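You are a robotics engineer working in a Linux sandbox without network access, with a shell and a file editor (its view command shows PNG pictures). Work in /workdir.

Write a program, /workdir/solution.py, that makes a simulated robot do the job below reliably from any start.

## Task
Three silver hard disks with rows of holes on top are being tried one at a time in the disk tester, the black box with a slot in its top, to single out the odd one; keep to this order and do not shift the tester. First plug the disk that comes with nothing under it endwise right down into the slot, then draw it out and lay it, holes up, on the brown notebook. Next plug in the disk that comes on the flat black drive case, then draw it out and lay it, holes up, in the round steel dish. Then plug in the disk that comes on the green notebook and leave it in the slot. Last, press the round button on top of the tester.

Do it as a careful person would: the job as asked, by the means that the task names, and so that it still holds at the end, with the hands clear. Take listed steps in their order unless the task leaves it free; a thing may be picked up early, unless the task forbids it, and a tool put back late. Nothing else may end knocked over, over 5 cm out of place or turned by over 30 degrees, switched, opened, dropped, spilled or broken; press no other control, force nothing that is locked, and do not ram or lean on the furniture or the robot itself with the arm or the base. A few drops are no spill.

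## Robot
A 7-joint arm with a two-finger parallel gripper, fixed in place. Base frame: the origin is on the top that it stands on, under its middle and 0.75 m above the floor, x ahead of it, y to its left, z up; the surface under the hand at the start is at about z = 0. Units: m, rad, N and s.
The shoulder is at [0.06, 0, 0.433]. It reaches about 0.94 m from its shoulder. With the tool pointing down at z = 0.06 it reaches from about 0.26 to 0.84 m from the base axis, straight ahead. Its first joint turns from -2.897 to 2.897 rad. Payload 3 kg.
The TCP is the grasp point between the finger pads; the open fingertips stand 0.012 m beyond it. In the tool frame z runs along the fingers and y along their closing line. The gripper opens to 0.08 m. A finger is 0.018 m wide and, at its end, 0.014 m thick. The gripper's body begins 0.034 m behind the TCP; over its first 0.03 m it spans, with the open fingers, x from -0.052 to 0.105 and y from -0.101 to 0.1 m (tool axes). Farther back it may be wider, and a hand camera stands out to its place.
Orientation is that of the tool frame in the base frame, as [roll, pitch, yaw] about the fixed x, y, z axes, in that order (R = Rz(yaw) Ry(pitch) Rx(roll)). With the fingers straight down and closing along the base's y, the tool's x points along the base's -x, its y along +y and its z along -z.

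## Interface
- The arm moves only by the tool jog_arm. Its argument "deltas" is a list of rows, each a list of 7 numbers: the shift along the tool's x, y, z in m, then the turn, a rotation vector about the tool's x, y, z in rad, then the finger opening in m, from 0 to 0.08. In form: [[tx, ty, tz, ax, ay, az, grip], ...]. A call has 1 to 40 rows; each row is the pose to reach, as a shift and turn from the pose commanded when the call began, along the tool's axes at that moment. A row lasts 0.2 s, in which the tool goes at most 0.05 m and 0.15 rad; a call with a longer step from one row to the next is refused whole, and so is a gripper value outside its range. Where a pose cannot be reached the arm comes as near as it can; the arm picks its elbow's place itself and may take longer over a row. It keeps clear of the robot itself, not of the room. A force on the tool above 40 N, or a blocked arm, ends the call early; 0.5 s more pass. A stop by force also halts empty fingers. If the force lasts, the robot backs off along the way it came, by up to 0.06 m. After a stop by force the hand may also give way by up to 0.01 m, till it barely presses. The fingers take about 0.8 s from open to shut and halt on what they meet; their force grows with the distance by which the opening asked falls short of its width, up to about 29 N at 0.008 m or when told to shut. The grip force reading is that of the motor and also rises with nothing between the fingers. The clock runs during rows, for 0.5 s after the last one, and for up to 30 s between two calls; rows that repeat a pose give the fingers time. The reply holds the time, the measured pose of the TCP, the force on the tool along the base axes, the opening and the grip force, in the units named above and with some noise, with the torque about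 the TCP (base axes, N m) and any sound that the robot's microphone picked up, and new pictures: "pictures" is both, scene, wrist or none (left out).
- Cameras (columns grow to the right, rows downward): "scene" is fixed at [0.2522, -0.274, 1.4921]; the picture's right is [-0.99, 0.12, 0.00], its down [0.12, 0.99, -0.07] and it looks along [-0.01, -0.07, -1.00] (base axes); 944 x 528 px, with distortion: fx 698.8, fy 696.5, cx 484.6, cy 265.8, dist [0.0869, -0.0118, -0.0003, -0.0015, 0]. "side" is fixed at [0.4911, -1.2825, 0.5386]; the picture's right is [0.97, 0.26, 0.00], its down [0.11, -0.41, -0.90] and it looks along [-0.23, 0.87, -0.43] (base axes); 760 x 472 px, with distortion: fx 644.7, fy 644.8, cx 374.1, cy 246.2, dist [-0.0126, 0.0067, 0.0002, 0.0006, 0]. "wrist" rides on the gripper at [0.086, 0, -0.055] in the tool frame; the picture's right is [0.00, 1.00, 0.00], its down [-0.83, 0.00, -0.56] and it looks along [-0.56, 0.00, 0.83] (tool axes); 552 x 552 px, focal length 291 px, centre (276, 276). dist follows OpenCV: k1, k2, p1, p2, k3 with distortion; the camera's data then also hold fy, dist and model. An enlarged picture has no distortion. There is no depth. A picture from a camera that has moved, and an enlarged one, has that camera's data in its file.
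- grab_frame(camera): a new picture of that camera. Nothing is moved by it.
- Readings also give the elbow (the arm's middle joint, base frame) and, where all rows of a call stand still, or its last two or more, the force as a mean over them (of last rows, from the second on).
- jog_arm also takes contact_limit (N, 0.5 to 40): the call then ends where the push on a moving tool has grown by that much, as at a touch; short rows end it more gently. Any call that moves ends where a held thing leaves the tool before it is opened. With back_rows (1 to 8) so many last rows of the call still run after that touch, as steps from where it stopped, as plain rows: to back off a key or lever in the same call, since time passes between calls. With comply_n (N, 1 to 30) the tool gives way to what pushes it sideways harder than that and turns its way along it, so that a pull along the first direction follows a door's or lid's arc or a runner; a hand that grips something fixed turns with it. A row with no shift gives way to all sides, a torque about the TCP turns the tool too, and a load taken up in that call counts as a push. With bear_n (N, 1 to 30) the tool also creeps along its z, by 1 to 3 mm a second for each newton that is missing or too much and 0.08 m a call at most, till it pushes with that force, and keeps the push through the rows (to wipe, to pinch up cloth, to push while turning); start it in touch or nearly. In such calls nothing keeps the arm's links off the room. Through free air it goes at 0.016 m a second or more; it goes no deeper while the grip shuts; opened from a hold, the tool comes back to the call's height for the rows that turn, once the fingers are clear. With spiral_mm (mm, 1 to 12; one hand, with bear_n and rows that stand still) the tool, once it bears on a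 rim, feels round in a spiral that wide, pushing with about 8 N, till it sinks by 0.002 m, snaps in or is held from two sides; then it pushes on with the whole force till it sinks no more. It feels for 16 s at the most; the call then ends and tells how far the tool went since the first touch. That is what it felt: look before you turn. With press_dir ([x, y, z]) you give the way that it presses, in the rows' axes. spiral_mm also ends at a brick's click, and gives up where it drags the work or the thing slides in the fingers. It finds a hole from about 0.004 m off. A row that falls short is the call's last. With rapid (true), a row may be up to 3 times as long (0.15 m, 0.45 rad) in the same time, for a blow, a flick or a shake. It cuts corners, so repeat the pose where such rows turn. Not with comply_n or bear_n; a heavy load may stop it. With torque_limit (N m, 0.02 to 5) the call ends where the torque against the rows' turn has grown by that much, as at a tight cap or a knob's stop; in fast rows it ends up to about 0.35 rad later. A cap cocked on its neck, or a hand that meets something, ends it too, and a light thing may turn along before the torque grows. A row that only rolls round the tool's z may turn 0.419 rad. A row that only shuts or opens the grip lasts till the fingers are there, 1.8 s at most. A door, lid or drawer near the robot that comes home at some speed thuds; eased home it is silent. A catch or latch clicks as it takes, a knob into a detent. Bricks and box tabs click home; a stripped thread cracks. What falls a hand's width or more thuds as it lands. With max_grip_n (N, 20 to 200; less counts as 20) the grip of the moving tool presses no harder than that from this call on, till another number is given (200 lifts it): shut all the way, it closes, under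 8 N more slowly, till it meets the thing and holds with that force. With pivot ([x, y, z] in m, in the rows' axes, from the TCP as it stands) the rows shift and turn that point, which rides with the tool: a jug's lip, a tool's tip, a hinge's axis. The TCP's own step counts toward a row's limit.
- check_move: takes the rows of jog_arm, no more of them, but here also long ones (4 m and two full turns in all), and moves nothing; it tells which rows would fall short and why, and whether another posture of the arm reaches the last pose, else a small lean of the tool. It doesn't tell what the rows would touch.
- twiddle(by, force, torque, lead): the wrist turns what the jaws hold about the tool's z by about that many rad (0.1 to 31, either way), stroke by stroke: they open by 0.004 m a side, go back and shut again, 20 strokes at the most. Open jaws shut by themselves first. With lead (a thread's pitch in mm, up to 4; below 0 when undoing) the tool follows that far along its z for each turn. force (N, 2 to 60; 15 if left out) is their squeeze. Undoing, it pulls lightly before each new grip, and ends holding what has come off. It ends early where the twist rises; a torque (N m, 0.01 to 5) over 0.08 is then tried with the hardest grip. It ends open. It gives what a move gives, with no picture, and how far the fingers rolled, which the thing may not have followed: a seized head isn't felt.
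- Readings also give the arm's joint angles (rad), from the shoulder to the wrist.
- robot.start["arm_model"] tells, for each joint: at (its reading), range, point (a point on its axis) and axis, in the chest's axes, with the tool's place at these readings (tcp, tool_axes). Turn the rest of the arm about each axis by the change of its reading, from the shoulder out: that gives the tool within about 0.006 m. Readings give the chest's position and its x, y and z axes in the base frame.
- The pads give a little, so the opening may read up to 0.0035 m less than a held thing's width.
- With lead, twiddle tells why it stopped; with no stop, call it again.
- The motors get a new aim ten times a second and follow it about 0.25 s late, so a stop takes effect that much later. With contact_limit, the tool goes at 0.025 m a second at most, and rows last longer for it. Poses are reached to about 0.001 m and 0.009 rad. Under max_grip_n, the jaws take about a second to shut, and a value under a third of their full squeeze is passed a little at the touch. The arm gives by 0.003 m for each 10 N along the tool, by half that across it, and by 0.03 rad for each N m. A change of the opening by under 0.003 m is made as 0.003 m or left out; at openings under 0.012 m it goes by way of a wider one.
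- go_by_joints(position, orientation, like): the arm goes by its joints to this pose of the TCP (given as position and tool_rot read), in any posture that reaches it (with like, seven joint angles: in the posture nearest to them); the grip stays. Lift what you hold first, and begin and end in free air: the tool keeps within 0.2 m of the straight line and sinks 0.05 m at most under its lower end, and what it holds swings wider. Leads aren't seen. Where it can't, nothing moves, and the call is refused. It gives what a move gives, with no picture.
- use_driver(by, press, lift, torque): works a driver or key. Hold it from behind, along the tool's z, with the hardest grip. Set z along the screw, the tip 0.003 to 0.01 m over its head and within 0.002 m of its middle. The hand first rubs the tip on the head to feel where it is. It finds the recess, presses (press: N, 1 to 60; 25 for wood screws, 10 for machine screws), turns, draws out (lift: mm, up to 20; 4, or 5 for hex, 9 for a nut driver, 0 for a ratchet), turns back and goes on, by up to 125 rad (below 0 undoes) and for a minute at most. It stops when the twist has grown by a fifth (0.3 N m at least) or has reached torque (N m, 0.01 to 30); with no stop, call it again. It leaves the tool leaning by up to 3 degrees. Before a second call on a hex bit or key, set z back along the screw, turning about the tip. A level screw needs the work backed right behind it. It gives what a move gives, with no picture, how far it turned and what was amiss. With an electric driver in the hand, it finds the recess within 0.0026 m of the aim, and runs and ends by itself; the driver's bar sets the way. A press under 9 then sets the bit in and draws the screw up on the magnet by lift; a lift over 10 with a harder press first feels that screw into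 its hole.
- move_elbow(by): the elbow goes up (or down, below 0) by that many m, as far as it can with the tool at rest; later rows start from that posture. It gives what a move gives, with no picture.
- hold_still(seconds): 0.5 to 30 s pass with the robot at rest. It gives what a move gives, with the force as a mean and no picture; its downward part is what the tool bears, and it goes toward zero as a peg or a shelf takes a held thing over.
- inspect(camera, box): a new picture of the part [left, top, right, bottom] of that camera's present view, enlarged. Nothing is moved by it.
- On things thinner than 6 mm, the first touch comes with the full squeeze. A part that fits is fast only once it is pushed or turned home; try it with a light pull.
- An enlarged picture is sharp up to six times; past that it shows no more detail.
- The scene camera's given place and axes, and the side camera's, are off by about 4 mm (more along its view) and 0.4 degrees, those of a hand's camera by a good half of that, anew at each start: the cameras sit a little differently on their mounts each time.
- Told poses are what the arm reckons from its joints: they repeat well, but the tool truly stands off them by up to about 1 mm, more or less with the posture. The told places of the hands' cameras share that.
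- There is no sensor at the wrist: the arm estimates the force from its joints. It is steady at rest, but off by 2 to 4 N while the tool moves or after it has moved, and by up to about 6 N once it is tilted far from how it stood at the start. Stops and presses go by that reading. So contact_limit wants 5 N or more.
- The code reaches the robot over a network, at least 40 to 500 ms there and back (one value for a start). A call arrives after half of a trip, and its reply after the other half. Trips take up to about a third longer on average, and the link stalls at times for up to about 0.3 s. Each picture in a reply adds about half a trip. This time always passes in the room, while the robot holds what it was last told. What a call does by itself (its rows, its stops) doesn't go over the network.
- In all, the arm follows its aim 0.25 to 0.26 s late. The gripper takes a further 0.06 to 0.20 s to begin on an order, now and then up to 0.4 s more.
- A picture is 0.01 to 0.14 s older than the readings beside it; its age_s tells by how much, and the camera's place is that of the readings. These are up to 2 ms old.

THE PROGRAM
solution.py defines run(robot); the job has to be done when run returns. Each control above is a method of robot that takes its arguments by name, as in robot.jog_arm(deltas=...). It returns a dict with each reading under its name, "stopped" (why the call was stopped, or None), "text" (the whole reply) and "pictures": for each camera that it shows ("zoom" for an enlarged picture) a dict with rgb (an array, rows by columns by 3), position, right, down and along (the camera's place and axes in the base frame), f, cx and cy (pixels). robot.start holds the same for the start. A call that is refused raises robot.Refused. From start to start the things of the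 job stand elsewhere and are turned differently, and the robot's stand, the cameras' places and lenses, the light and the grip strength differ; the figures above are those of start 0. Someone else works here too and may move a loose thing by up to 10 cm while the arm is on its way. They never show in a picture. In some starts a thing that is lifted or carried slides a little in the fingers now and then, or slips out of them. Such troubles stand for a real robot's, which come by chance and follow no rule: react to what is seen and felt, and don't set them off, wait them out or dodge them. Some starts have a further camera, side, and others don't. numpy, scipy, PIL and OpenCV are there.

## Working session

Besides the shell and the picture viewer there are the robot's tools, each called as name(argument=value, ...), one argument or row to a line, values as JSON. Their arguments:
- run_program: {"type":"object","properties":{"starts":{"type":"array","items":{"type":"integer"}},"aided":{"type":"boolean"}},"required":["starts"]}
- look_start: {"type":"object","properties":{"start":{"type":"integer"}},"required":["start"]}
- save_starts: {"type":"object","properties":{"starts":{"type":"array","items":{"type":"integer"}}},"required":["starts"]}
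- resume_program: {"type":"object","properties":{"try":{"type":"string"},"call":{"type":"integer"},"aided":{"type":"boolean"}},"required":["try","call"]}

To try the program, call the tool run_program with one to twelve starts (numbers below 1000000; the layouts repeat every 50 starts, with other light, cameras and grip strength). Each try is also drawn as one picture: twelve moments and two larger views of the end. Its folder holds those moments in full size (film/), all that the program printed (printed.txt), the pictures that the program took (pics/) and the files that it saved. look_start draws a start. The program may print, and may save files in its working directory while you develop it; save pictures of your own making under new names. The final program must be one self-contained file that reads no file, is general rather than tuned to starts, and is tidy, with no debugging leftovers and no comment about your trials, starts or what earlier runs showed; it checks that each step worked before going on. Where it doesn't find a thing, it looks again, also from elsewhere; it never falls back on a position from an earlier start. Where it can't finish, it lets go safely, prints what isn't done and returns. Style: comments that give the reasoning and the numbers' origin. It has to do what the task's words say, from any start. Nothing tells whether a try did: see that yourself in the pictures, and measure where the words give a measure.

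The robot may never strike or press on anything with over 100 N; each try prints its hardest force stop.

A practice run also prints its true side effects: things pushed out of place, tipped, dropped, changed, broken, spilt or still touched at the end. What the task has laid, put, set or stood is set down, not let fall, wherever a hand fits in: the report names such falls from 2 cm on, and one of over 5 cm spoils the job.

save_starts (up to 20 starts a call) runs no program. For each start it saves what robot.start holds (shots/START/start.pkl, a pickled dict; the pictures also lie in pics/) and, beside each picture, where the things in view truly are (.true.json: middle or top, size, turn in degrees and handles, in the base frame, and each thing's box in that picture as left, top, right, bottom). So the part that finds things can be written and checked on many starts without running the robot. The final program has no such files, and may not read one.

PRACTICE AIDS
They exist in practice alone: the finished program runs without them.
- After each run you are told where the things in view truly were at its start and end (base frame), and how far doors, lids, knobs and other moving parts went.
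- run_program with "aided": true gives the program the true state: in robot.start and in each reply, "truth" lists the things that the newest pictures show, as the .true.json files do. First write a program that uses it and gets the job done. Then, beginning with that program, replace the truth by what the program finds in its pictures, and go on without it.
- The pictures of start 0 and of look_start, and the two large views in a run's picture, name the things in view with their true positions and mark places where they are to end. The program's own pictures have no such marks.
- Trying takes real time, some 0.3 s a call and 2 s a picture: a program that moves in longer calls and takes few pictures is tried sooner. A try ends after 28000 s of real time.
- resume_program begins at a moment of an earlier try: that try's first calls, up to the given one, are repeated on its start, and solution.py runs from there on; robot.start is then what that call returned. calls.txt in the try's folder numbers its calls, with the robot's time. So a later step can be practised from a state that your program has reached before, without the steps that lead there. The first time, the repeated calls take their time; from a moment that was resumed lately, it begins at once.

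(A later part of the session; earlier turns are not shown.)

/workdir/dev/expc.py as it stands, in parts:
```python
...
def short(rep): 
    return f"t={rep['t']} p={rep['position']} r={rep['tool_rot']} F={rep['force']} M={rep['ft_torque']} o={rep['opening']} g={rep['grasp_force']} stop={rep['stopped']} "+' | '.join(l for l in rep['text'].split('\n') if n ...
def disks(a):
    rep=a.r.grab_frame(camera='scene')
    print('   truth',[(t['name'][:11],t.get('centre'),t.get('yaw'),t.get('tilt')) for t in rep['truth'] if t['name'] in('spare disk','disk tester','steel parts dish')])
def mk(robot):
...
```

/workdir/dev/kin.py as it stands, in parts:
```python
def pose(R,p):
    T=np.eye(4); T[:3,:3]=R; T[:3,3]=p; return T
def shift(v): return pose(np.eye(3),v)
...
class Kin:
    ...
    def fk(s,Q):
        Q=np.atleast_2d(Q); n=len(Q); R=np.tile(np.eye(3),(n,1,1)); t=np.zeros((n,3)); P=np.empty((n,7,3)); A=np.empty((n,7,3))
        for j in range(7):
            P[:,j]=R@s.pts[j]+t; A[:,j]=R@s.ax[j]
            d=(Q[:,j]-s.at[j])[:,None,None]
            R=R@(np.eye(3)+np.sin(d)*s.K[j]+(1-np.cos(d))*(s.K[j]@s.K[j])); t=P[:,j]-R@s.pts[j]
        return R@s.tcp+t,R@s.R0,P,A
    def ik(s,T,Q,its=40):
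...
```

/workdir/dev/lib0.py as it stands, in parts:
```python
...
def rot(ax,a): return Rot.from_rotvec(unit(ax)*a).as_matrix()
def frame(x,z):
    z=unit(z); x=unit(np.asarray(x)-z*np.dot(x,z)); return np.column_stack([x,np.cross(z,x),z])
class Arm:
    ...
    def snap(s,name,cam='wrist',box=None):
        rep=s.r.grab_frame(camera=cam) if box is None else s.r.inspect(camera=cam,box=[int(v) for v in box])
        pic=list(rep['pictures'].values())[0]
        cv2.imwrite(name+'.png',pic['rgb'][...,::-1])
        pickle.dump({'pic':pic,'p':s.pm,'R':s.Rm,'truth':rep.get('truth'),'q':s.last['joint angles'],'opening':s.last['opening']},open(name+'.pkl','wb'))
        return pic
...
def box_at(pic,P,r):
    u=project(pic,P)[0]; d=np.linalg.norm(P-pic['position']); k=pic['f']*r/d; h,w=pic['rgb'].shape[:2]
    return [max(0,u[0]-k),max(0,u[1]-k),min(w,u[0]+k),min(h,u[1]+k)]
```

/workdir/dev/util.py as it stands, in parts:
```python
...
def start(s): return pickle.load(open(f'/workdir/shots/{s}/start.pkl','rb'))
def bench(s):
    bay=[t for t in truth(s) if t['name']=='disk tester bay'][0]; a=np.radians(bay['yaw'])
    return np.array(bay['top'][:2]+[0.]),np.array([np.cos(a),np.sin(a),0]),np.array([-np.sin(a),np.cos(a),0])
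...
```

View /tmp/a.png

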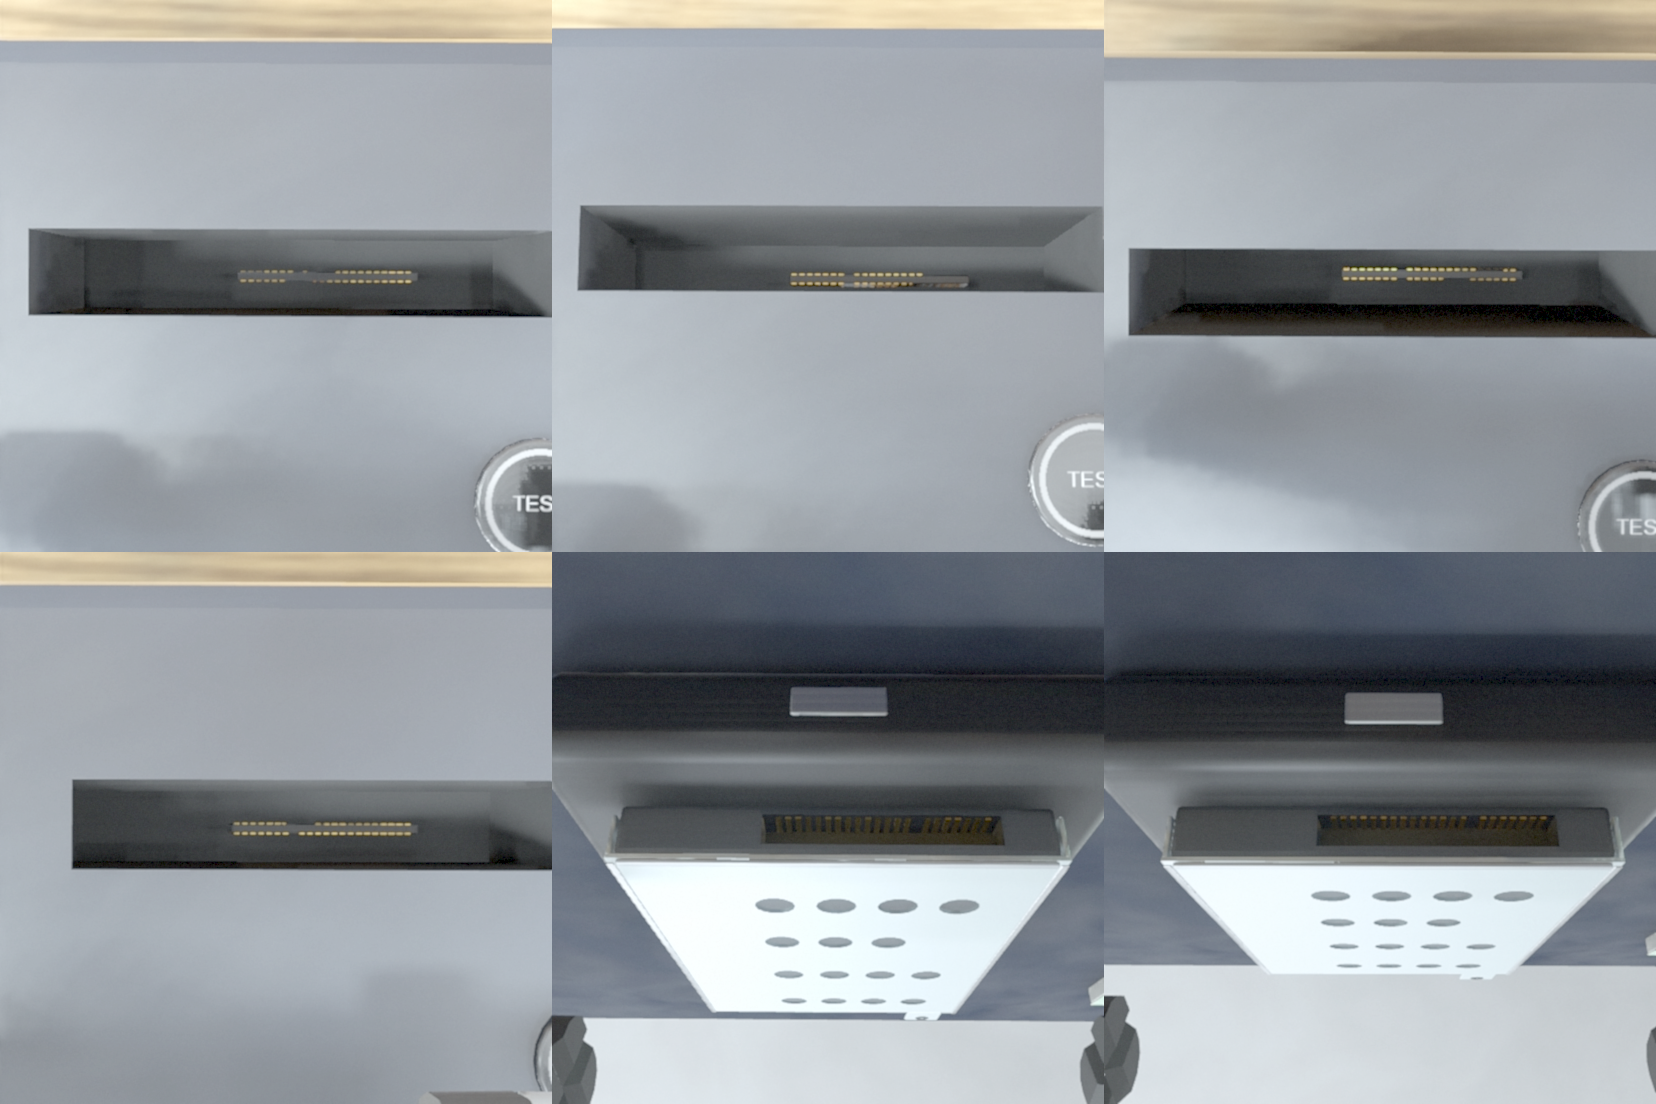

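```bash
cd /workdir; cat > dev/plan0.py <<'E'
def box_points(lo,hi,step=0.025):
    g=[np.linspace(a,b,max(2,int(np.ceil((b-a)/step))+1)) for a,b in zip(lo,hi)]
    P=np.array(np.meshgrid(*g)).reshape(3,-1).T
    return P[((P==lo)|(P==hi)).sum(1)>=2]
HAND=np.vstack([box_points([-0.02,-0.102,-0.1],[0.02,0.102,-0.034]),box_points([-0.052,-0.018,-0.082],[-0.03,0.018,-0.042]),
   box_points([0.075,-0.015,-0.082],[0.105,0.015,-0.046])])
TIPS=np.vstack([box_points([-0.009,0.04,-0.034],[0.009,0.056,0.012]),box_points([-0.009,-0.056,-0.034],[0.009,-0.04,0.012])])
def box_gap(P,T,lo,hi):
    L=(P-T[:3,3])@T[:3,:3]; d=np.maximum(np.array(lo)-L,L-np.array(hi))
    return np.linalg.norm(np.maximum(d,0),axis=-1)+np.minimum(d.max(-1),0)
def spheres(k,Q):
    p,R,P,A=k.fk(Q); S,E,W=P[:,0],P[:,3],P[:,4]; z=R[:,:,2]; y=R[:,:,1]
    items=[((S+E)/2,.075),(E+.045*A[:,3],.07),(E-.045*A[:,3],.07),(W-.3*A[:,4],.065),(W-.23*A[:,4],.062),(W-.16*A[:,4]+.045*A[:,5],.05),
      (W-.085*A[:,4]+.08*A[:,5],.042),(W+.07*A[:,5],.064),(W,.058),(p-.125*z,.05),(p-.165*z,.047),(p-.205*z,.05),(p-.25*z,.052),(p-.125*z+.062*y,.032)]
    return np.stack([c for c,r in items],1),np.array([r for c,r in items]),p,R
def room(B):
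    I=np.eye(4)
    return [(B,[-1.5,0.018,0.29],[0.33,0.5,0.345]),(B,[-1.5,0.1,0.3],[0.33,0.5,0.62]),(B,[-0.6,0.0,0],[-0.255,0.3,0.29]),(B,[0.295,0.065,0],[0.33,0.4,0.3]),(B,[0.35,-0.16,0],[0.9,0.4,0.4]),
      (B,[-0.23,-0.135,0],[-0.17,0.11,0.05]),(B,[-0.22,-0.035,0],[-0.12,0.01,0.095]),(B,[-0.06,-0.055,0],[0.06,0.035,0.055]),(I,[-0.25,-0.135,0],[0.16,0.215,0.1]),(I,[-0.1,-0.085,0],[0.135,0.085,0.5])]
def clearance(k,Q,obs,extra=None):
    C,r,p,R=spheres(k,Q); pts=HAND if extra is None else np.vstack([HAND,extra])
    H=p[:,None]+pts@R.transpose(0,2,1)
    C=np.concatenate([C[:,1:],H],1); r=np.concatenate([r[1:],np.zeros(len(pts))])
    g=(C[...,2]-r).min(1)
    for T,lo,hi in obs: g=np.minimum(g,(box_gap(C,T,lo,hi)-r).min(1))
    return g
def seeds(k,T,n=160):
    rng=np.random.default_rng(0); Q=rng.uniform(k.lo,k.hi,(n,7)); Q[:,2]=rng.uniform(-1.2,1.2,n); Q[:,1]=rng.uniform(0,1.3,n); Q[:,3]=rng.uniform(1,2.7,n)
    Q[:,0]=np.arctan2(T[1,3],T[0,3]-0.06)-Q[:,2]; return Q
def plan(k,Ts,obs,q0,verbose=True):
    Q,ok=k.ik(Ts[0],np.vstack([q0,seeds(k,Ts[0])])); ok&=(np.abs(Q[:,2])<1.5)&(Q[:,1]>-0.8); Q=Q[ok]; path=[Q]
    for T in Ts[1:]:
        Q2,ok=k.ik(T,path[-1]); path=[P[ok] for P in path]+[Q2[ok]]
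    path=np.array(path)
    if path.shape[1]==0: print('no IK'); return None
    g=clearance(k,path.reshape(-1,7),obs).reshape(len(Ts),-1).min(0)
    m=np.minimum(path-k.lo,k.hi-path).min((0,2))
    cost=-np.minimum(g,0.03)*100-np.minimum(m,0.35)*8+0.25*np.linalg.norm(path[0]-q0,axis=1)+0.3*np.abs(path[0][:,2])-2*np.minimum(np.abs(path[:,:,5]).min(0),0.4)
    i=cost.argmin()
    if verbose: print('plan n',path.shape[1],'gap',round(g[i],3),'margin',round(m[i],2),path[0,i],path[-1,i])
    return path[:,i]
def graspA(th,yd,depth=0.006):
    """tool pose in the disk's frame; pad point 'depth' beyond the TCP is on the disk's mid plane"""
    t=np.radians(th); R=frame(np.cos(t)*Y+np.sin(t)*Z,-np.cos(t)*Z+np.sin(t)*Y)
    return pose(R,np.array([0,yd,-0.005])-depth*R[:,2])
def pickA(th,yd,gap=0.001):
    G=graspA(th,yd); t=np.radians(th); G[2,3]=0.012*np.cos(t)+0.009*np.sin(t)+gap-0.010; G[1,3]=yd; return G
E
cat > dev/t_plan.py <<'E'
import sys,time; sys.path.insert(0,'/workdir/dev')
from lib0 import *
import util
exec(open('/workdir/dev/kin.py').read()); exec(open('/workdir/dev/plan0.py').read())
for s in [6,1,0,17]:
    st=util.start(s); k=Kin(st); o,ex,ey=util.bench(s); B=pose(np.column_stack([ex,ey,Z]),o); obs=room(B); q0=np.array(st['joint angles'])
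    print('==',s)
    G=pickA(35,-0.03)
    for x,z in [(-0.1,0.01),(0.22,0.017)]:
        plan(k,[B@shift([x,-0.48,z+0.05])@G,B@shift([x,-0.48,z])@G],obs,q0)
    up=pose(np.column_stack([X,-Z,Y]),[0,0.005,0.051])
    for th in [105,110,115,125,135]:
        print('slot',th,end=' '); plan(k,[B@shift([0,0,z])@up@graspA(th,-0.033) for z in (0.075,0.02)],obs,q0)
    for yaw in [0,-30,-60,-90,30,60,90,180]:
        S=B@shift([-0.1,-0.45,0])@pose(rot(Z,np.radians(yaw)),[0,0,0])@up
        print('stand',yaw); q=plan(k,[S@G],obs,q0); plan(k,[S@graspA(115,-0.033)],obs,q0 if q is None else q[0])
    if s==1: break
E
python3 dev/t_plan.py
```

```text
== 6
plan n 118 gap 0.021 margin 0.36 [-0.0723  0.4948 -0.0165  2.6723  1.5207  0.6168 -0.0449] [-0.0876  0.6847 -0.0026  2.5584  1.6262  0.6107 -0.1769]
plan n 80 gap 0.028 margin 0.74 [-0.0962  0.8644  0.0156  1.7705  0.902   0.798   0.7432] [-0.1052  0.9897  0.0307  1.6888  0.9213  0.7626  0.7042]
slot 105 plan n 95 gap 0.002 margin 0.35 [ 0.1205  0.9209  0.8086  1.8738 -0.8919  0.5284 -3.2953] [ 0.1903  1.0177  0.7154  1.8154 -0.9565  0.4617 -3.2659]
slot 110 plan n 97 gap 0.012 margin 0.39 [ 0.0466  0.9715  0.8555  1.9009 -0.996   0.4544 -3.2536] [ 0.1214  1.0637  0.7555  1.8364 -1.0627  0.387  -3.2234]
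slot 115 plan n 97 gap 0.007 margin 0.48 [-0.1215  1.1678  1.0286  1.8982 -1.3052  0.5211 -3.1313] [-0.0571  1.2486  0.9348  1.8283 -1.3789  0.4588 -3.1076]
slot 125 plan n 128 gap -0.001 margin 0.53 [ 1.8601  1.1082 -1.0818  1.9504  1.9799  1.0307  1.2937] [ 1.8032  1.1973 -0.999   1.8893  2.0742  1.0085  1.2433]
slot 135 plan n 136 gap 0.006 margin 0.94 [0.9102 0.6567 0.0035 1.9233 1.7913 0.4572 0.8245] [0.9024 0.7883 0.0066 1.8457 1.8883 0.4724 0.7089]
stand 0
plan n 90 gap 0.021 margin 0.44 [ 0.6391  0.592  -0.0025  2.4807 -0.8964  1.0009 -3.2084] [ 0.6391  0.592  -0.0025  2.4807 -0.8964  1.0009 -3.2084]
plan n 119 gap 0.082 margin 0.41 [-0.7486  0.7237  0.3776  2.5724 -2.0264 -0.1633 -3.1305] [-0.7486  0.7237  0.3776  2.5724 -2.0264 -0.1633 -3.1305]
stand -30
plan n 72 gap 0.021 margin 0.44 [ 0.4503  0.6436  0.0566  2.3305 -0.521   1.1219 -3.2074] [ 0.4503  0.6436  0.0566  2.3305 -0.521   1.1219 -3.2074]
plan n 95 gap 0.047 margin 0.35 [-1.3413  0.975   0.7816  2.6865 -2.3886  0.299  -2.5565] [-1.3413  0.975   0.7816  2.6865 -2.3886  0.299  -2.5565]
stand -60
plan n 74 gap 0.021 margin 0.52 [ 0.2405  0.6795  0.1003  2.24   -0.2196  1.1926 -3.1257] [ 0.2405  0.6795  0.1003  2.24   -0.2196  1.1926 -3.1257]
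plan n 42 gap 0.069 margin 0.24 [ 1.3369  0.574  -0.7641  2.7955  2.6155  0.6093  0.7328] [ 1.3369  0.574  -0.7641  2.7955  2.6155  0.6093  0.7328]
stand -90
plan n 77 gap 0.021 margin 0.55 [ 0.1825  0.6748 -0.0027  2.2442  0.1607  1.1797 -3.1004] [ 0.1825  0.6748 -0.0027  2.2442  0.1607  1.1797 -3.1004]
plan n 55 gap 0.055 margin 0.25 [-0.7495  0.5521  0.7373  2.7916 -2.6139  0.5981 -0.6871] [-0.7495  0.5521  0.7373  2.7916 -2.6139  0.5981 -0.6871]
stand 30
plan n 83 gap 0.021 margin 0.4 [ 0.7196  0.5506 -0.013   2.6357 -1.4164  0.9457 -3.0891] [ 0.7196  0.5506 -0.013   2.6357 -1.4164  0.9457 -3.0891]
plan n 110 gap 0.105 margin 0.34 [ 0.577   0.4159 -0.3192  2.6933  1.3021  0.5721  0.0363] [ 0.577   0.4159 -0.3192  2.6933  1.3021  0.5721  0.0363]
stand 60
plan n 82 gap 0.021 margin 0.32 [ 1.7586  0.8665 -0.7876  2.7143 -1.919   0.4086 -2.6427] [ 1.7586  0.8665 -0.7876  2.7143 -1.919   0.4086 -2.6427]
plan n 102 gap 0.106 margin 0.35 [ 0.241   0.3973 -0.0123  2.6845  0.6813  0.4846  0.0806] [ 0.241   0.3973 -0.0123  2.6845  0.6813  0.4846  0.0806]
stand 90
plan n 39 gap -0.053 margin 0.25 [ 2.2025  1.2398 -0.7021  2.7645 -2.6079  0.5273 -1.7475] [ 2.2025  1.2398 -0.7021  2.7645 -2.6079  0.5273 -1.7475]
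plan n 113 gap 0.106 margin 0.37 [0.246  0.4037 0.0031 2.6652 0.2138 0.5068 0.0393] [0.246  0.4037 0.0031 2.6652 0.2138 0.5068 0.0393]
stand 180
plan n 92 gap 0.021 margin 0.4 [-0.2172  0.5501  0.0433  2.6405  1.4231  0.9296 -3.1961] [-0.2172  0.5501  0.0433  2.6405  1.4231  0.9296 -3.1961]
plan n 113 gap 0.089 margin 0.36 [ 2.0117  1.1383 -0.9614  2.6818  1.3944  0.7164 -1.8525] [ 2.0117  1.1383 -0.9614  2.6818  1.3944  0.7164 -1.8525]
== 1
plan n 106 gap 0.021 margin 0.42 [-1.0258  0.5083  0.0168  2.6214  1.326   0.6056  0.0237] [-1.0467  0.6912  0.0395  2.5125  1.4242  0.5745 -0.1   ]
plan n 82 gap 0.028 margin 0.69 [-0.9452  0.9123  0.0054  1.6714  0.8343  0.8636  0.7597] [-0.9526  1.036   0.0185  1.5885  0.8486  0.8294  0.7276]
slot 105 plan n 93 gap 0.002 margin 0.41 [-0.8992  1.0274  0.98    1.9293 -1.1188  0.6309 -3.2394] [-0.8294  1.1124  0.8805  1.8705 -1.1942  0.5666 -3.21  ]
slot 110 plan n 97 gap 0.012 margin 0.41 [-0.9275  1.0357  0.9661  1.9609 -1.1428  0.5201 -3.2405] [-0.8526  1.12    0.8615  1.896  -1.2198  0.454  -3.2086]
slot 115 plan n 98 gap 0.007 margin 0.46 [-1.0187  1.1469  1.0358  1.9721 -1.2982  0.5054 -3.1917] [-0.9494  1.2259  0.9347  1.9018 -1.3779  0.4417 -3.1641]
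slot 125 plan n 127 gap -0.001 margin 0.34 [ 1.1515  1.3222 -1.255   2.0429  2.1225  1.2809  1.3021] [ 1.1038  1.3883 -1.163   1.9854  2.2109  1.2412  1.2618]
slot 135 plan n 135 gap 0.006 margin 0.98 [0.0435 0.615  0.006  1.9967 1.7663 0.5026 0.776 ] [0.035  0.7493 0.0102 1.9205 1.8605 0.5164 0.6602]
stand 0
plan n 86 gap 0.021 margin 0.45 [-0.2948  0.5861  0.0142  2.502  -1.0392  0.9931 -3.1932] [-0.2948  0.5861  0.0142  2.502  -1.0392  0.9931 -3.1932]
plan n 116 gap 0.049 margin 0.34 [-0.765   0.3935  0.0651  2.7001  1.5442  0.41    0.1173] [-0.765   0.3935  0.0651  2.7001  1.5442  0.41    0.1173]
stand -30
plan n 81 gap 0.021 margin 0.41 [-0.416   0.6392  0.0295  2.3436 -0.607   1.0988 -3.2346] [-0.416   0.6392  0.0295  2.3436 -0.607   1.0988 -3.2346]
plan n 103 gap 0.048 margin 0.37 [-2.243   0.9769  0.764   2.6623 -2.1992  0.258  -2.8629] [-2.243   0.9769  0.764   2.6623 -2.1992  0.258  -2.8629]
stand -60
plan n 73 gap 0.021 margin 0.45 [-0.5455  0.6812  0.0115  2.2298 -0.2463  1.1847 -3.2013] [-0.5455  0.6812  0.0115  2.2298 -0.2463  1.1847 -3.2013]
plan n 64 gap 0.049 margin 0.3 [-0.0789  0.4349 -0.4557  2.7415  2.5647  0.5065  0.3832] [-0.0789  0.4349 -0.4557  2.7415  2.5647  0.5065  0.3832]
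stand -90
plan n 77 gap 0.021 margin 0.53 [-0.7027  0.6914 -0.0009  2.203   0.0727  1.2064 -3.1208] [-0.7027  0.6914 -0.0009  2.203   0.0727  1.2064 -3.1208]
plan n 40 gap 0.037 margin 0.24 [-2.0561  0.79    0.8967  2.7983 -2.6087  0.6809 -1.1532] [-2.0561  0.79    0.8967  2.7983 -2.6087  0.6809 -1.1532]
stand 30
plan n 77 gap 0.021 margin 0.38 [-0.2633  0.5471  0.0291  2.6595 -1.5911  0.9748 -3.063 ] [-0.2633  0.5471  0.0291  2.6595 -1.5911  0.9748 -3.063 ]
plan n 108 gap 0.061 margin 0.35 [-0.7307  0.3986  0.0185  2.6834  1.0032  0.4592  0.1286] [-0.7307  0.3986  0.0185  2.6834  1.0032  0.4592  0.1286]
stand 60
plan n 62 gap 0.021 margin 0.35 [ 0.9389  0.9835 -0.8136  2.6903 -2.1878  0.3742 -2.3677] [ 0.9389  0.9835 -0.8136  2.6903 -2.1878  0.3742 -2.3677]
plan n 104 gap 0.097 margin 0.38 [-0.7078  0.4081  0.0028  2.655   0.5198  0.5022  0.0946] [-0.7078  0.4081  0.0028  2.655   0.5198  0.5022  0.0946]
stand 90
plan n 30 gap -0.035 margin 0.21 [ 1.1428  1.1729 -0.679   2.8238 -2.6424  0.7748 -1.8949] [ 1.1428  1.1729 -0.679   2.8238 -2.6424  0.7748 -1.8949]
plan n 115 gap 0.106 margin 0.4 [-0.6489  0.4145 -0.0188  2.636   0.1142  0.5277  0.0066] [-0.6489  0.4145 -0.0188  2.636   0.1142  0.5277  0.0066]
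stand 180
plan n 87 gap 0.021 margin 0.46 [-1.0558  0.565  -0.0189  2.5771  1.2872  0.9695 -3.1456] [-1.0558  0.565  -0.0189  2.5771  1.2872  0.9695 -3.1456]
plan n 111 gap 0.077 margin 0.36 [ 1.053   1.1095 -0.9289  2.6803  1.4242  0.6161 -2.0033] [ 1.053   1.1095 -0.9289  2.6803  1.4242  0.6161 -2.0033]
```

```bash
cd /workdir; cat > dev/exp6.py <<'E'
def run(robot):
    a,k,go,mv=mk(robot)
    B=shift([0.45,0.53,0]); sd=robot.start['pictures']['side']; obs=room(B)
    def goto(Ts):
        q0=np.array(a.last['joint angles']); q=plan(k,Ts,obs,q0)[0]
        path=q0+np.linspace(0,1,30)[:,None]*(q-q0); print('path gap',clearance(k,path,obs).min(),'min z',k.fk(path)[0][:,2].min())
        go(Ts[0],q,int(np.ceil(np.abs(q-q0).max()/0.9)))
    D=B@shift([-0.1,-0.48,0.01]); G=pickA(35,-0.03)
    goto([shift([0,0,0.1])@D@G,D@G])
    mv(shift([0,0,0.02])@D@G); mv(D@G,step=0.004,contact_limit=6); a.snap('at_side','side',box_at(sd,a.pm,0.08))
    mv(D@G,grip=0,hold=2); mv(shift([0,0,0.15])@D@G,step=0.02); a.snap('held')
    up=pose(np.column_stack([X,-Z,Y]),[0,0.005,0.051])
    S=B@shift([-0.05,-0.3,0])@pose(rot(Z,np.radians(-30)),[0,0,0])@up
    goto([shift([0,0,0.07])@S@G,S@G]); a.snap('h1'); a.snap('h1_side','side',box_at(sd,a.pm,0.1))
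    mv(shift([0,0,0.008])@S@G); mv(shift([0,0,-0.004])@S@G,step=0.002,contact_limit=5); print(short(robot.hold_still(seconds=0.5))); disks(a)
    a.snap('st'); 
    mv(pose(a.R,a.p),grip=0.08,hold=3); disks(a); a.snap('st2'); a.snap('st_side','side',box_at(sd,a.pm,0.1))
    mv(pose(a.R,a.p)@shift([0,0,-0.04])); mv(shift([0,0,0.06])@pose(a.R,a.p)); disks(a)
    G2=graspA(120,-0.033)
    goto([shift([0,0,0.07])@S@G2,S@G2]); a.snap('r0'); 
    mv(S@G2@shift([0,0,-0.03])); mv(S@G2,step=0.005,contact_limit=6); a.snap('r1'); mv(S@G2,grip=0,hold=2); disks(a)
    mv(shift([0,0,0.09])@S@G2,step=0.02); a.snap('r2'); disks(a);  a.snap('r_side','side',box_at(sd,a.pm,0.1))
    slot=B@shift([0,0,0.02])@up
    goto([shift([0,-0.08,0.06])@slot@G2,shift([0,0,0.05])@slot@G2,slot@G2])
    mv(shift([0,-0.02,0.05])@slot@G2); a.snap('h2'); a.snap('h2z','wrist',[126,130,426,430])
    mv(shift([0,0,0.042])@slot@G2); a.snap('h3'); a.snap('h3_side','side',box_at(sd,a.pm,0.1)); disks(a)
    for z in [0.033,0.025,0.015,0.008,0.004,0.002,0,-0.002,-0.004,-0.006]:
        rep=mv(shift([0,0,z])@slot@G2,step=0.003,contact_limit=12); print(short(robot.hold_still(seconds=0.5)))
        if rep['stopped']: break
    a.snap('in'); a.snap('in_side','side',box_at(sd,a.pm,0.1)); disks(a)
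E
cat dev/lib0.py dev/kin.py dev/plan0.py dev/expc.py dev/exp6.py > solution.py
```

```text
(no output)
```

run_program(
  starts=[6],
  aided=true,
)

```text
start 6: the program ran to its end; ended at 66 s after 71 calls; force stops 2, the hardest at 43 N; side effects: none; picture: runs/008_start6/film.png
truly, at the start (base frame, m): spare disk middle [0.35, 0.045, 0.005], turned 90.0 degrees; disk tester bay top [0.45, 0.53, 0.02], turned 0.0 degrees; brown notebook middle [0.265, 0.232, 0.004], turned -62.0 degrees; spare disk middle [0.5, 0.045, 0.021], turned 90.0 degrees; steel parts dish middle [0.64, 0.375, 0.021], turned 171.0 degrees; spare disk middle [0.67, 0.045, 0.012], turned 90.0 degrees; test button middle [0.485, 0.498, 0.055], slid to -0.0 (shut 0.0, open 0.002); laptop battery middle [0.6, 0.22, 0.009], turned 5.0 degrees; external drive middle [0.5, 0.05, 0.008], turned 0.0 degrees; brown notebook cover middle [0.265, 0.232, 0.008], turned to -0.0 degrees (shut 0.0, open 180.0); green notebook cover middle [0.68, 0.03, 0.007], turned to -0.0 degrees (shut 0.0, open 180.0); green notebook middle [0.68, 0.03, 0.003], turned 0.0 degrees; disk tester middle [0.45, 0.52, 0.028], turned 0.0 degrees
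truly, at the end (base frame, m): spare disk middle [0.427, 0.267, 0.005], turned -131.0 degrees; disk tester bay top [0.45, 0.53, 0.02], turned 0.0 degrees; brown notebook middle [0.265, 0.232, 0.004], turned -62.0 degrees; spare disk middle [0.491, 0.049, 0.021], turned 90.0 degrees; steel parts dish middle [0.64, 0.375, 0.021], turned 171.0 degrees; spare disk middle [0.67, 0.045, 0.012], turned 90.0 degrees; test button middle [0.485, 0.498, 0.055], slid to -0.0 (shut 0.0, open 0.002); disk tester middle [0.45, 0.52, 0.028], turned 0.0 degrees; disk tester cord middle [0.325, 0.551, 0.031]; black power adapter middle [0.25, 0.517, 0.039], turned 0.0 degrees; power strip middle [0.25, 0.512, 0.021], turned 0.0 degrees; power strip switch middle [0.25, 0.604, 0.045], turned to -12.0 degrees (shut -12.0, open 12.0); power strip cord middle [0.263, 0.706, 0.042]; sponge middle [0.49, 0.67, 0.339]; paint brush middle [0.35, 0.67, 0.331], turned 86.0 degrees; small white plug middle [0.181, 0.434, 0.004], turned 154.0 degrees
truly, parts that move: test button slides from 0 (shut) to 2 (open) mm: -0 at the start, -0 to -0 on the way, -0 at the end; brown notebook cover turns from 0 (shut) to 180 (open) degrees: -0 at the start, -0 to -0 on the way, -0 at the end; green notebook cover turns from 0 (shut) to 180 (open) degrees: -0 at the start, -0 to -0 on the way, -0 at the end; power strip switch turns from -12 (shut) to 12 (open) degrees: -12 at the start, -12 to -12 on the way, -12 at the end
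o=0.0 g=31.2 stop=None mean force: [-1.13, -1.4, -0.85] | stops so far: 2, the hardest at 43 N
t=55.7 p=[0.4498, 0.5266, 0.1129] r=[-3.14, -0.522, 1.571] F=[-1.0, -1.7, -0.7] M=[0.07, -0.2, -0.17] o=0.0 g=31.4 stop=None stops so far: 2, the hardest at 43 N
t=56.7 p=[0.4498, 0.5267, 0.113] r=[-3.14, -0.522, 1.571] F=[-1.1, -1.8, -0.6] M=[0.07, -0.2, -0.18] o=0.0 g=31.3 stop=None mean force: [-1.07, -1.66, -0.5] | stops so far: 2, the hardest at 43 N
t=57.5 p=[0.4498, 0.5269, 0.1111] r=[-3.14, -0.522, 1.571] F=[-1.2, -1.2, -0.6] M=[0.12, -0.23, -0.21] o=0.0 g=31.2 stop=None stops so far: 2, the hardest at 43 N
t=58.6 p=[0.4498, 0.5269, 0.1111] r=[-3.14, -0.522, 1.571] F=[-1.0, -1.1, -0.7] M=[0.11, -0.21, -0.2] o=0.0 g=31.8 stop=None mean force: [-1.12, -1.14, -0.74] | stops so far: 2, the hardest at 43 N
t=59.4 p=[0.45, 0.527, 0.1093] r=[-3.14, -0.522, 1.571] F=[-1.6, -1.4, -1.0] M=[0.11, -0.25, -0.15] o=0.0 g=31.8 stop=None stops so far: 2, the hardest at 43 N
t=60.5 p=[0.4499, 0.5269, 0.1093] r=[-3.14, -0.522, 1.571] F=[-1.7, -1.5, -1.0] M=[0.11, -0.25, -0.17] o=0.0 g=31.7 stop=None mean force: [-1.59, -1.44, -1.02] | stops so far: 2, the hardest at 43 N
t=61.2 p=[0.45, 0.5267, 0.1076] r=[-3.14, -0.522, 1.571] F=[-1.1, -1.7, -1.3] M=[0.17, -0.16, -0.09] o=0.0 g=31.9 stop=None stops so far: 2, the hardest at 43 N
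t=62.3 p=[0.4499, 0.5266, 0.1076] r=[-3.14, -0.522, 1.571] F=[-1.2, -1.7, -1.3] M=[0.17, -0.18, -0.1] o=0.0 g=31.2 stop=None mean force: [-1.17, -1.72, -1.33] | stops so far: 2, the hardest at 43 N
t=63.1 p=[0.45, 0.527, 0.1054] r=[-3.14, -0.522, 1.571] F=[-1.2, -1.9, -0.2] M=[0.02, -0.18, -0.05] o=0.0 g=32.1 stop=None stops so far: 2, the hardest at 43 N
t=64.2 p=[0.45, 0.5269, 0.1055] r=[-3.14, -0.522, 1.571] F=[-1.2, -2.0, -0.1] M=[0.01, -0.18, -0.05] o=0.0 g=31.2 stop=None mean force: [-1.25, -1.93, -0.11] | stops so far: 2, the hardest at 43 N
t=65.0 p=[0.4499, 0.5268, 0.1034] r=[-3.14, -0.522, 1.571] F=[-1.7, -2.1, 0.3] M=[-0.03, -0.12, -0.05] o=0.0 g=31.2 stop=None stops so far: 2, the hardest at 43 N
t=66.0 p=[0.45, 0.5267, 0.1035] r=[-3.14, -0.522, 1.571] F=[-1.9, -2.2, 0.3] M=[-0.02, -0.14, -0.06] o=0.0 g=32.0 stop=None mean force: [-1.84, -2.15, 0.35] | stops so far: 2, the hardest at 43 N
   truth [('spare disk', [0.427, 0.267, 0.005], -131.0, 180), ('spare disk', [0.491, 0.049, 0.021], 90.0, 0), ('steel parts', [0.64, 0.375, 0.021], 171.0, 0), ('spare disk', [0.67, 0.045, 0.012], 90.0, 0), ('disk tester', [0.45, 0.52, 0.028], 0.0, 0)]
```

```bash
cd /workdir/runs/008_start6; cut -c1-260 printed.txt | grep -v '^\(joint\|elbow\|chest\|ft_\|grasp\|opening\|tool_rot\)' | head -48; cat calls.txt | head -30 | tr '\n' ';'
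```

```text
plan n 105 gap 0.021 margin 0.26 [-0.1015  0.2893  0.0038  2.7774  1.3679  0.621   0.1287] [-0.1339  0.6853  0.0366  2.5579  1.6142  0.5844 -0.1786]
path gap 0.09376525973581333 min z 0.1159920124586271
like [-0.1015  0.2893  0.0038  2.7774  1.3679  0.621   0.1287] [ True]
t=1.8 p=[0.4471, 0.1056, 0.1821] r=[2.997, -0.396, 2.451] F=[-1.2, -0.1, -0.3] M=[-0.01, -0.17, -0.04] o=0.08 g=0.0 stop=None  dq [ 0.0512 -0.0006 -0.0494  0.0013  0.0241  0.     -0.0204]
t=3.5 p=[0.3503, 0.0195, 0.1164] r=[3.138, -0.613, 1.574] F=[-1.7, -1.9, -0.2] M=[0.18, -0.22, -0.06] o=0.08 g=0.2 stop=None  dq [ 0.0265 -0.0013 -0.0268 -0.0004  0.0041  0.009  -0.0067]
t=4.7 p=[0.3506, 0.0201, 0.0356] r=[3.138, -0.614, 1.576] F=[-1.5, -1.4, -2.6] M=[0.14, -0.35, -0.09] o=0.08 g=0.1 stop=None 
t=6.2 p=[0.35, 0.0203, 0.016] r=[3.14, -0.613, 1.574] F=[-1.1, -1.1, -0.3] M=[-0.14, -0.23, -0.05] o=0.08 g=0.1 stop=None 
t=8.2 p=[0.3499, 0.0202, 0.0161] r=[3.14, -0.613, 1.572] F=[-0.9, -1.2, -0.4] M=[-0.11, -0.25, -0.07] o=0.0713 g=41.8 stop=None mean force: [-1.13, -1.27, -0.28]
t=10.3 p=[0.3494, 0.0197, 0.1661] r=[3.14, -0.611, 1.573] F=[-1.3, -2.8, -2.2] M=[0.18, -0.27, -0.2] o=0.0713 g=42.0 stop=None 
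plan n 65 gap 0.021 margin 0.36 [ 0.7005  0.6685  0.028   1.94   -0.2759  1.4753 -3.2908] [ 0.7018  0.8348  0.0223  1.8685 -0.2839  1.3834 -3.2677]
path gap 0.07912901799305808 min z 0.14988449081719868
like [ 0.7005  0.6685  0.028   1.94   -0.2759  1.4753 -3.2908] [ True]
t=12.3 p=[0.3769, 0.0881, 0.1664] r=[2.648, -0.494, 2.903] F=[-2.8, -2.1, -1.9] M=[-0.09, -0.45, -0.11] o=0.0713 g=42.4 stop=None  dq [-0.0159  0.0019  0.0146 -0.0002 -0.0024 -0.0001  0.0072]
t=14.0 p=[0.3793, 0.1437, 0.1624] r=[2.416, -0.115, -2.269] F=[-1.8, -1.9, -2.6] M=[-0.2, -0.44, -0.36] o=0.0713 g=42.1 stop=None  dq [-0.0198  0.0028  0.0172  0.0006 -0.0048  0.0009  0.0063]
t=15.8 p=[0.3769, 0.1817, 0.1566] r=[2.417, 0.3, -1.269] F=[-1.7, -0.9, -1.3] M=[-0.1, -0.26, -0.17] o=0.0713 g=42.2 stop=None  dq [ 0.0193 -0.0003 -0.0182  0.0014  0.0067  0.0008  0.0025]
t=17.6 p=[0.3842, 0.2082, 0.151] r=[2.601, 0.692, -0.229] F=[-2.0, 0.2, -2.2] M=[-0.28, 0.04, 0.05] o=0.0713 g=42.0 stop=None  dq [-0.0226  0.0036  0.0214 -0.0038 -0.0117  0.0057  0.0136]
t=19.3 p=[0.4052, 0.2394, 0.1509] r=[3.133, 0.962, 1.038] F=[-1.1, 0.7, -4.1] M=[-0.51, -0.1, -0.07] o=0.0713 g=41.5 stop=None  dq [-0.0425  0.0035  0.045  -0.003  -0.0241  0.0087  0.0248]
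t=20.5 p=[0.4056, 0.2402, 0.0889] r=[3.133, 0.962, 1.038] F=[-0.9, 0.6, -2.7] M=[-0.28, 0.09, -0.02] o=0.0713 g=41.8 stop=None 
STOP t: 22.4
position: [0.4058, 0.2395, 0.0811]
force: [-1.2, 0.4, -1.7]
stopped in row 6: the force on the tool changed by as much as was asked; the commanded pose now lies on the row's line, as far along as the tool got
t=22.4 p=[0.4058, 0.2395, 0.0811] r=[3.138, 0.963, 1.04] F=[-1.2, 0.4, -1.7] M=[-0.28, 0.09, 0.16] o=0.0713 g=42.3 stop=stopped in row 6: the force on the tool changed by as much as was asked; the commanded pose now lies on the row's line, as far along as the 
t=23.5 p=[0.4058, 0.2394, 0.0811] r=[3.138, 0.964, 1.042] F=[-1.2, 0.4, -1.8] M=[-0.28, 0.08, 0.17] o=0.0713 g=41.9 stop=None mean force: [-1.26, 0.45, -1.76]
   truth [('spare disk', [0.4, 0.23, 0.056], -70.0, 90), ('spare disk', [0.5, 0.045, 0.021], 90.0, 0), ('steel parts', [0.64, 0.375, 0.021], 171.0, 0), ('spare disk', [0.67, 0.045, 0.012], 90.0, 0), ('disk tester', [0.45, 0.52, 0.028], 0.0, 0)]
t=25.5 p=[0.4058, 0.2394, 0.081] r=[3.138, 0.963, 1.04] F=[-1.2, 0.5, -2.3] M=[-0.31, 0.03, 0.18] o=0.08 g=0.0 stop=None mean force: [-1.13, 0.5, -2.24]
   truth [('spare disk', [0.4, 0.23, 0.056], -117.0, 90), ('spare disk', [0.5, 0.045, 0.021], 90.0, 0), ('steel parts', [0.64, 0.375, 0.021], 171.0, 0), ('spare disk', [0.67, 0.045, 0.012], 90.0, 0), ('disk tester', [0.45, 0.52, 0.028], 0.0, 0)]
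t=26.7 p=[0.4216, 0.2677, 0.1037] r=[3.14, 0.962, 1.042] F=[-0.7, 1.0, -1.7] M=[-0.3, 0.2, 0.01] o=0.08 g=0.0 stop=None 
t=27.7 p=[0.4216, 0.2674, 0.1646] r=[3.138, 0.96, 1.042] F=[-1.0, 0.5, -1.3] M=[-0.35, 0.15, -0.07] o=0.08 g=0.0 stop=None 
   truth [('spare disk', [0.4, 0.23, 0.056], -117.0, 90), ('spare disk', [0.5, 0.045, 0.021], 90.0, 0), ('steel parts', [0.64, 0.375, 0.021], 171.0, 0), ('spare disk', [0.67, 0.045, 0.012], 90.0, 0), ('disk tester', [0.45, 0.52, 0.028], 0.0, 0)]
plan n 98 gap 0.1 margin 0.39 [-1.1461  1.1715  1.1222  2.6461 -2.161   0.5591 -2.4374] [-1.0587  1.3178  0.9488  2.5319 -2.3719  0.5759 -2.3856]
path gap -0.012609826112637109 min z 0.00836723381697646
like [-1.1461  1.1715  1.1222  2.6461 -2.161   0.5591 -2.4374] [ True]
STOP t: 29.2
position: [0.437, 0.2024, 0.1168]
force: [-1.1, -0.6, -2.4]
stops so far: 1, the hardest at 40 N
stopped: the force on the tool passed its limit at 40 N (the readings are from after the stop); the commanded pose is now the measured one
t=29.2 p=[0.437, 0.2024, 0.1168] r=[3.035, 0.97, 0.99] F=[-1.1, -0.6, -2.4] M=[-0.36, 0.24, -0.01] o=0.08 g=0.1 stop=the force on the tool passed its limit at 40 N (the readings are from after the stop); the commanded pose is now the measured one stops so far:
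STOP t: 31.1
position: [0.425, 0.1291, 0.028]
force: [0.3, -0.6, 3.6]
stops so far: 2, the hardest at 43 N
stopped: the force on the tool passed its limit at 43 N (the readings are from after the stop); the commanded pose is now the measured one
t=31.1 p=[0.425, 0.1291, 0.028] r=[3.002, 0.536, 1.056] F=[0.3, -0.6, 3.6] M=[-0.57, -0.15, 0.17] o=0.08 g=0.1 stop=the force on the tool passed its limit at 43 N (the readings are from after the stop); the commanded pose is now the measured one stops so far: 
t=33.4 p=[0.3986, 0.2274, 0.1591] r=[-3.14, -0.522, 1.044] F=[-1.1, -2.0, -1.4] M=[0.27, -0.07, -0.26] o=0.08 g=0.0 stop=None stops so far: 2, the hardest at 43 N dq [ 0.0411 -0.0665 -0.0122 -0.0121 -0.008  -0.0561  0.0624]
t=34.5 p=[0.3907, 0.2148, 0.1149] r=[-3.14, -0.524, 1.044] F=[-1.3, -2.6, -1.1] M=[0.15, -0.15, 0.16] o=0.08 g=0.0 stop=None stops so far: 2, the hardest at 43 N
t=36.2 p=[0.3987, 0.2267, 0.0892] r=[-3.14, -0.522, 1.044] F=[-1.4, -1.6, -0.3] M=[-0.1, -0.21, 0.05] o=0.08 g=0.0 stop=None stops so far: 2, the hardest at 43 N
1 1.8 s go_by_joints;2 3.5 s go_by_joints;3 4.7 s jog_arm;4 6.2 s jog_arm;5 6.3 s inspect;6 8.2 s jog_arm;7 10.3 s jog_arm;8 10.4 s grab_frame;9 12.3 s go_by_joints;10 14.0 s go_by_joints;11 15.8 s go_by_joints;12 17.6 s go_by_joints;13 19.3 s go_by_joints;14 19.4 s grab_frame;15 19.5 s inspect;16 20.5 s jog_arm;17 22.4 s jog_arm;18 23.5 s hold_still;19 23.6 s grab_frame;20 23.7 s grab_frame;21 25.5 s jog_arm;22 25.6 s grab_frame;23 25.7 s grab_frame;24 25.9 s inspect;25 26.7 s jog_arm;26 27.7 s jog_arm;27 27.8 s grab_frame;28 29.2 s go_by_joints;29 31.1 s go_by_joints;30 33.4 s go_by_joints;
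```

View /workdir/runs/008_start6/film.png

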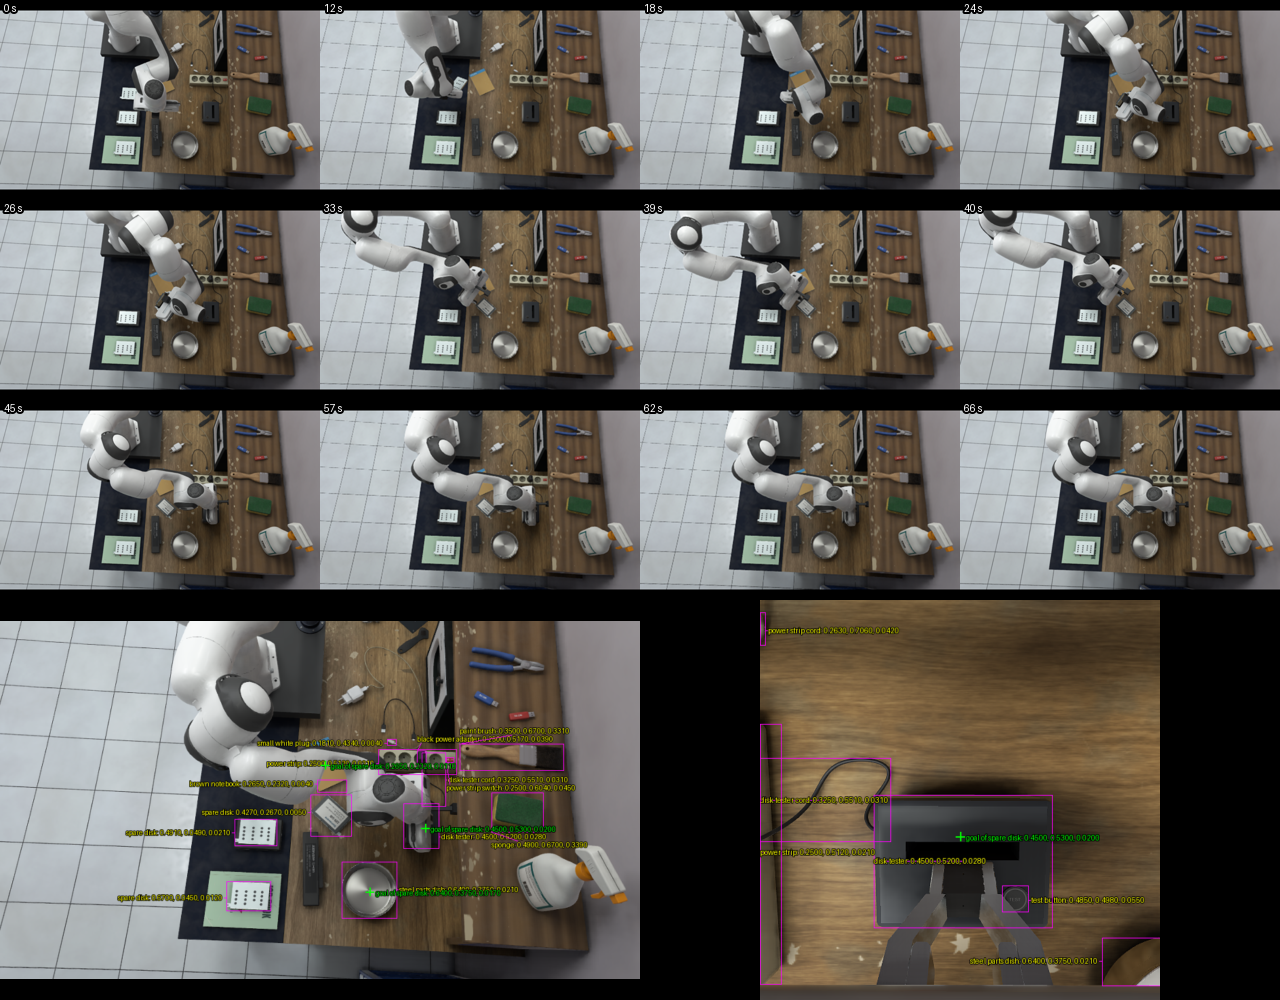

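```bash
cd /workdir; cat > dev/exp7.py <<'E'
def between(T0,T1,n):
    w=Rot.from_matrix(T0[:3,:3].T@T1[:3,:3]).as_rotvec()
    return [pose(T0[:3,:3]@Rot.from_rotvec(w*f).as_matrix(),T0[:3,3]+(T1[:3,3]-T0[:3,3])*f) for f in np.linspace(0,1,n+1)[1:]]
def run(robot):
    a,k,go,mv=mk(robot)
    B=shift([0.45,0.53,0]); sd=robot.grab_frame(camera='side')['pictures']['side']; obs=room(B)
    up=pose(np.column_stack([X,-Z,Y]),[0,0.005,0.051])
    S=B@shift([-0.05,-0.3,0])@pose(rot(Z,np.radians(-30)),[0,0,0])@up
    G2=graspA(120,-0.033)
    mv(shift([0,0,0.07])@S@G2); print(a.last['joint angles']); a.snap('r0'); 
    mv(S@G2@shift([0,0,-0.03])); mv(S@G2,step=0.005,contact_limit=6); a.snap('r1'); mv(S@G2,grip=0,hold=2); disks(a); print(a.last['joint angles'])
    mv(shift([0,0,0.09])@S@G2,step=0.02); a.snap('r2'); disks(a);  a.snap('r_side','side',box_at(sd,a.pm,0.1))
    slot=B@shift([0,0,0.02])@up
    q0=np.array(a.last['joint angles']); q=plan(k,[shift([0,-0.08,0.06])@slot@G2,shift([0,0,0.05])@slot@G2,slot@G2],obs,q0)[0]
    path=q0+np.linspace(0,1,30)[:,None]*(q-q0); g=clearance(k,path,obs).min(); zm=k.fk(path)[0][:,2].min(); print('path gap',g,'min z',zm)
    if g<0.005 or zm<0.14: return
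    go(shift([0,-0.08,0.06])@slot@G2,q,int(np.ceil(np.abs(q-q0).max()/0.9)))
    mv(shift([0,-0.02,0.05])@slot@G2); a.snap('h2'); a.snap('h2z','wrist',[126,230,426,530])
    mv(shift([0,0,0.042])@slot@G2); a.snap('h3'); a.snap('h3_side','side',box_at(sd,a.pm,0.1)); disks(a)
    for z in [0.033,0.025,0.015,0.008,0.004,0.002,0,-0.002,-0.004,-0.006]:
        rep=mv(shift([0,0,z])@slot@G2,step=0.003,contact_limit=12,hold=2)
        if rep['stopped']: break
    a.snap('in'); a.snap('in_side','side',box_at(sd,a.pm,0.1)); disks(a)
E
cat dev/lib0.py dev/kin.py dev/plan0.py dev/expc.py dev/exp7.py > solution.py
```

```text
(no output)
```

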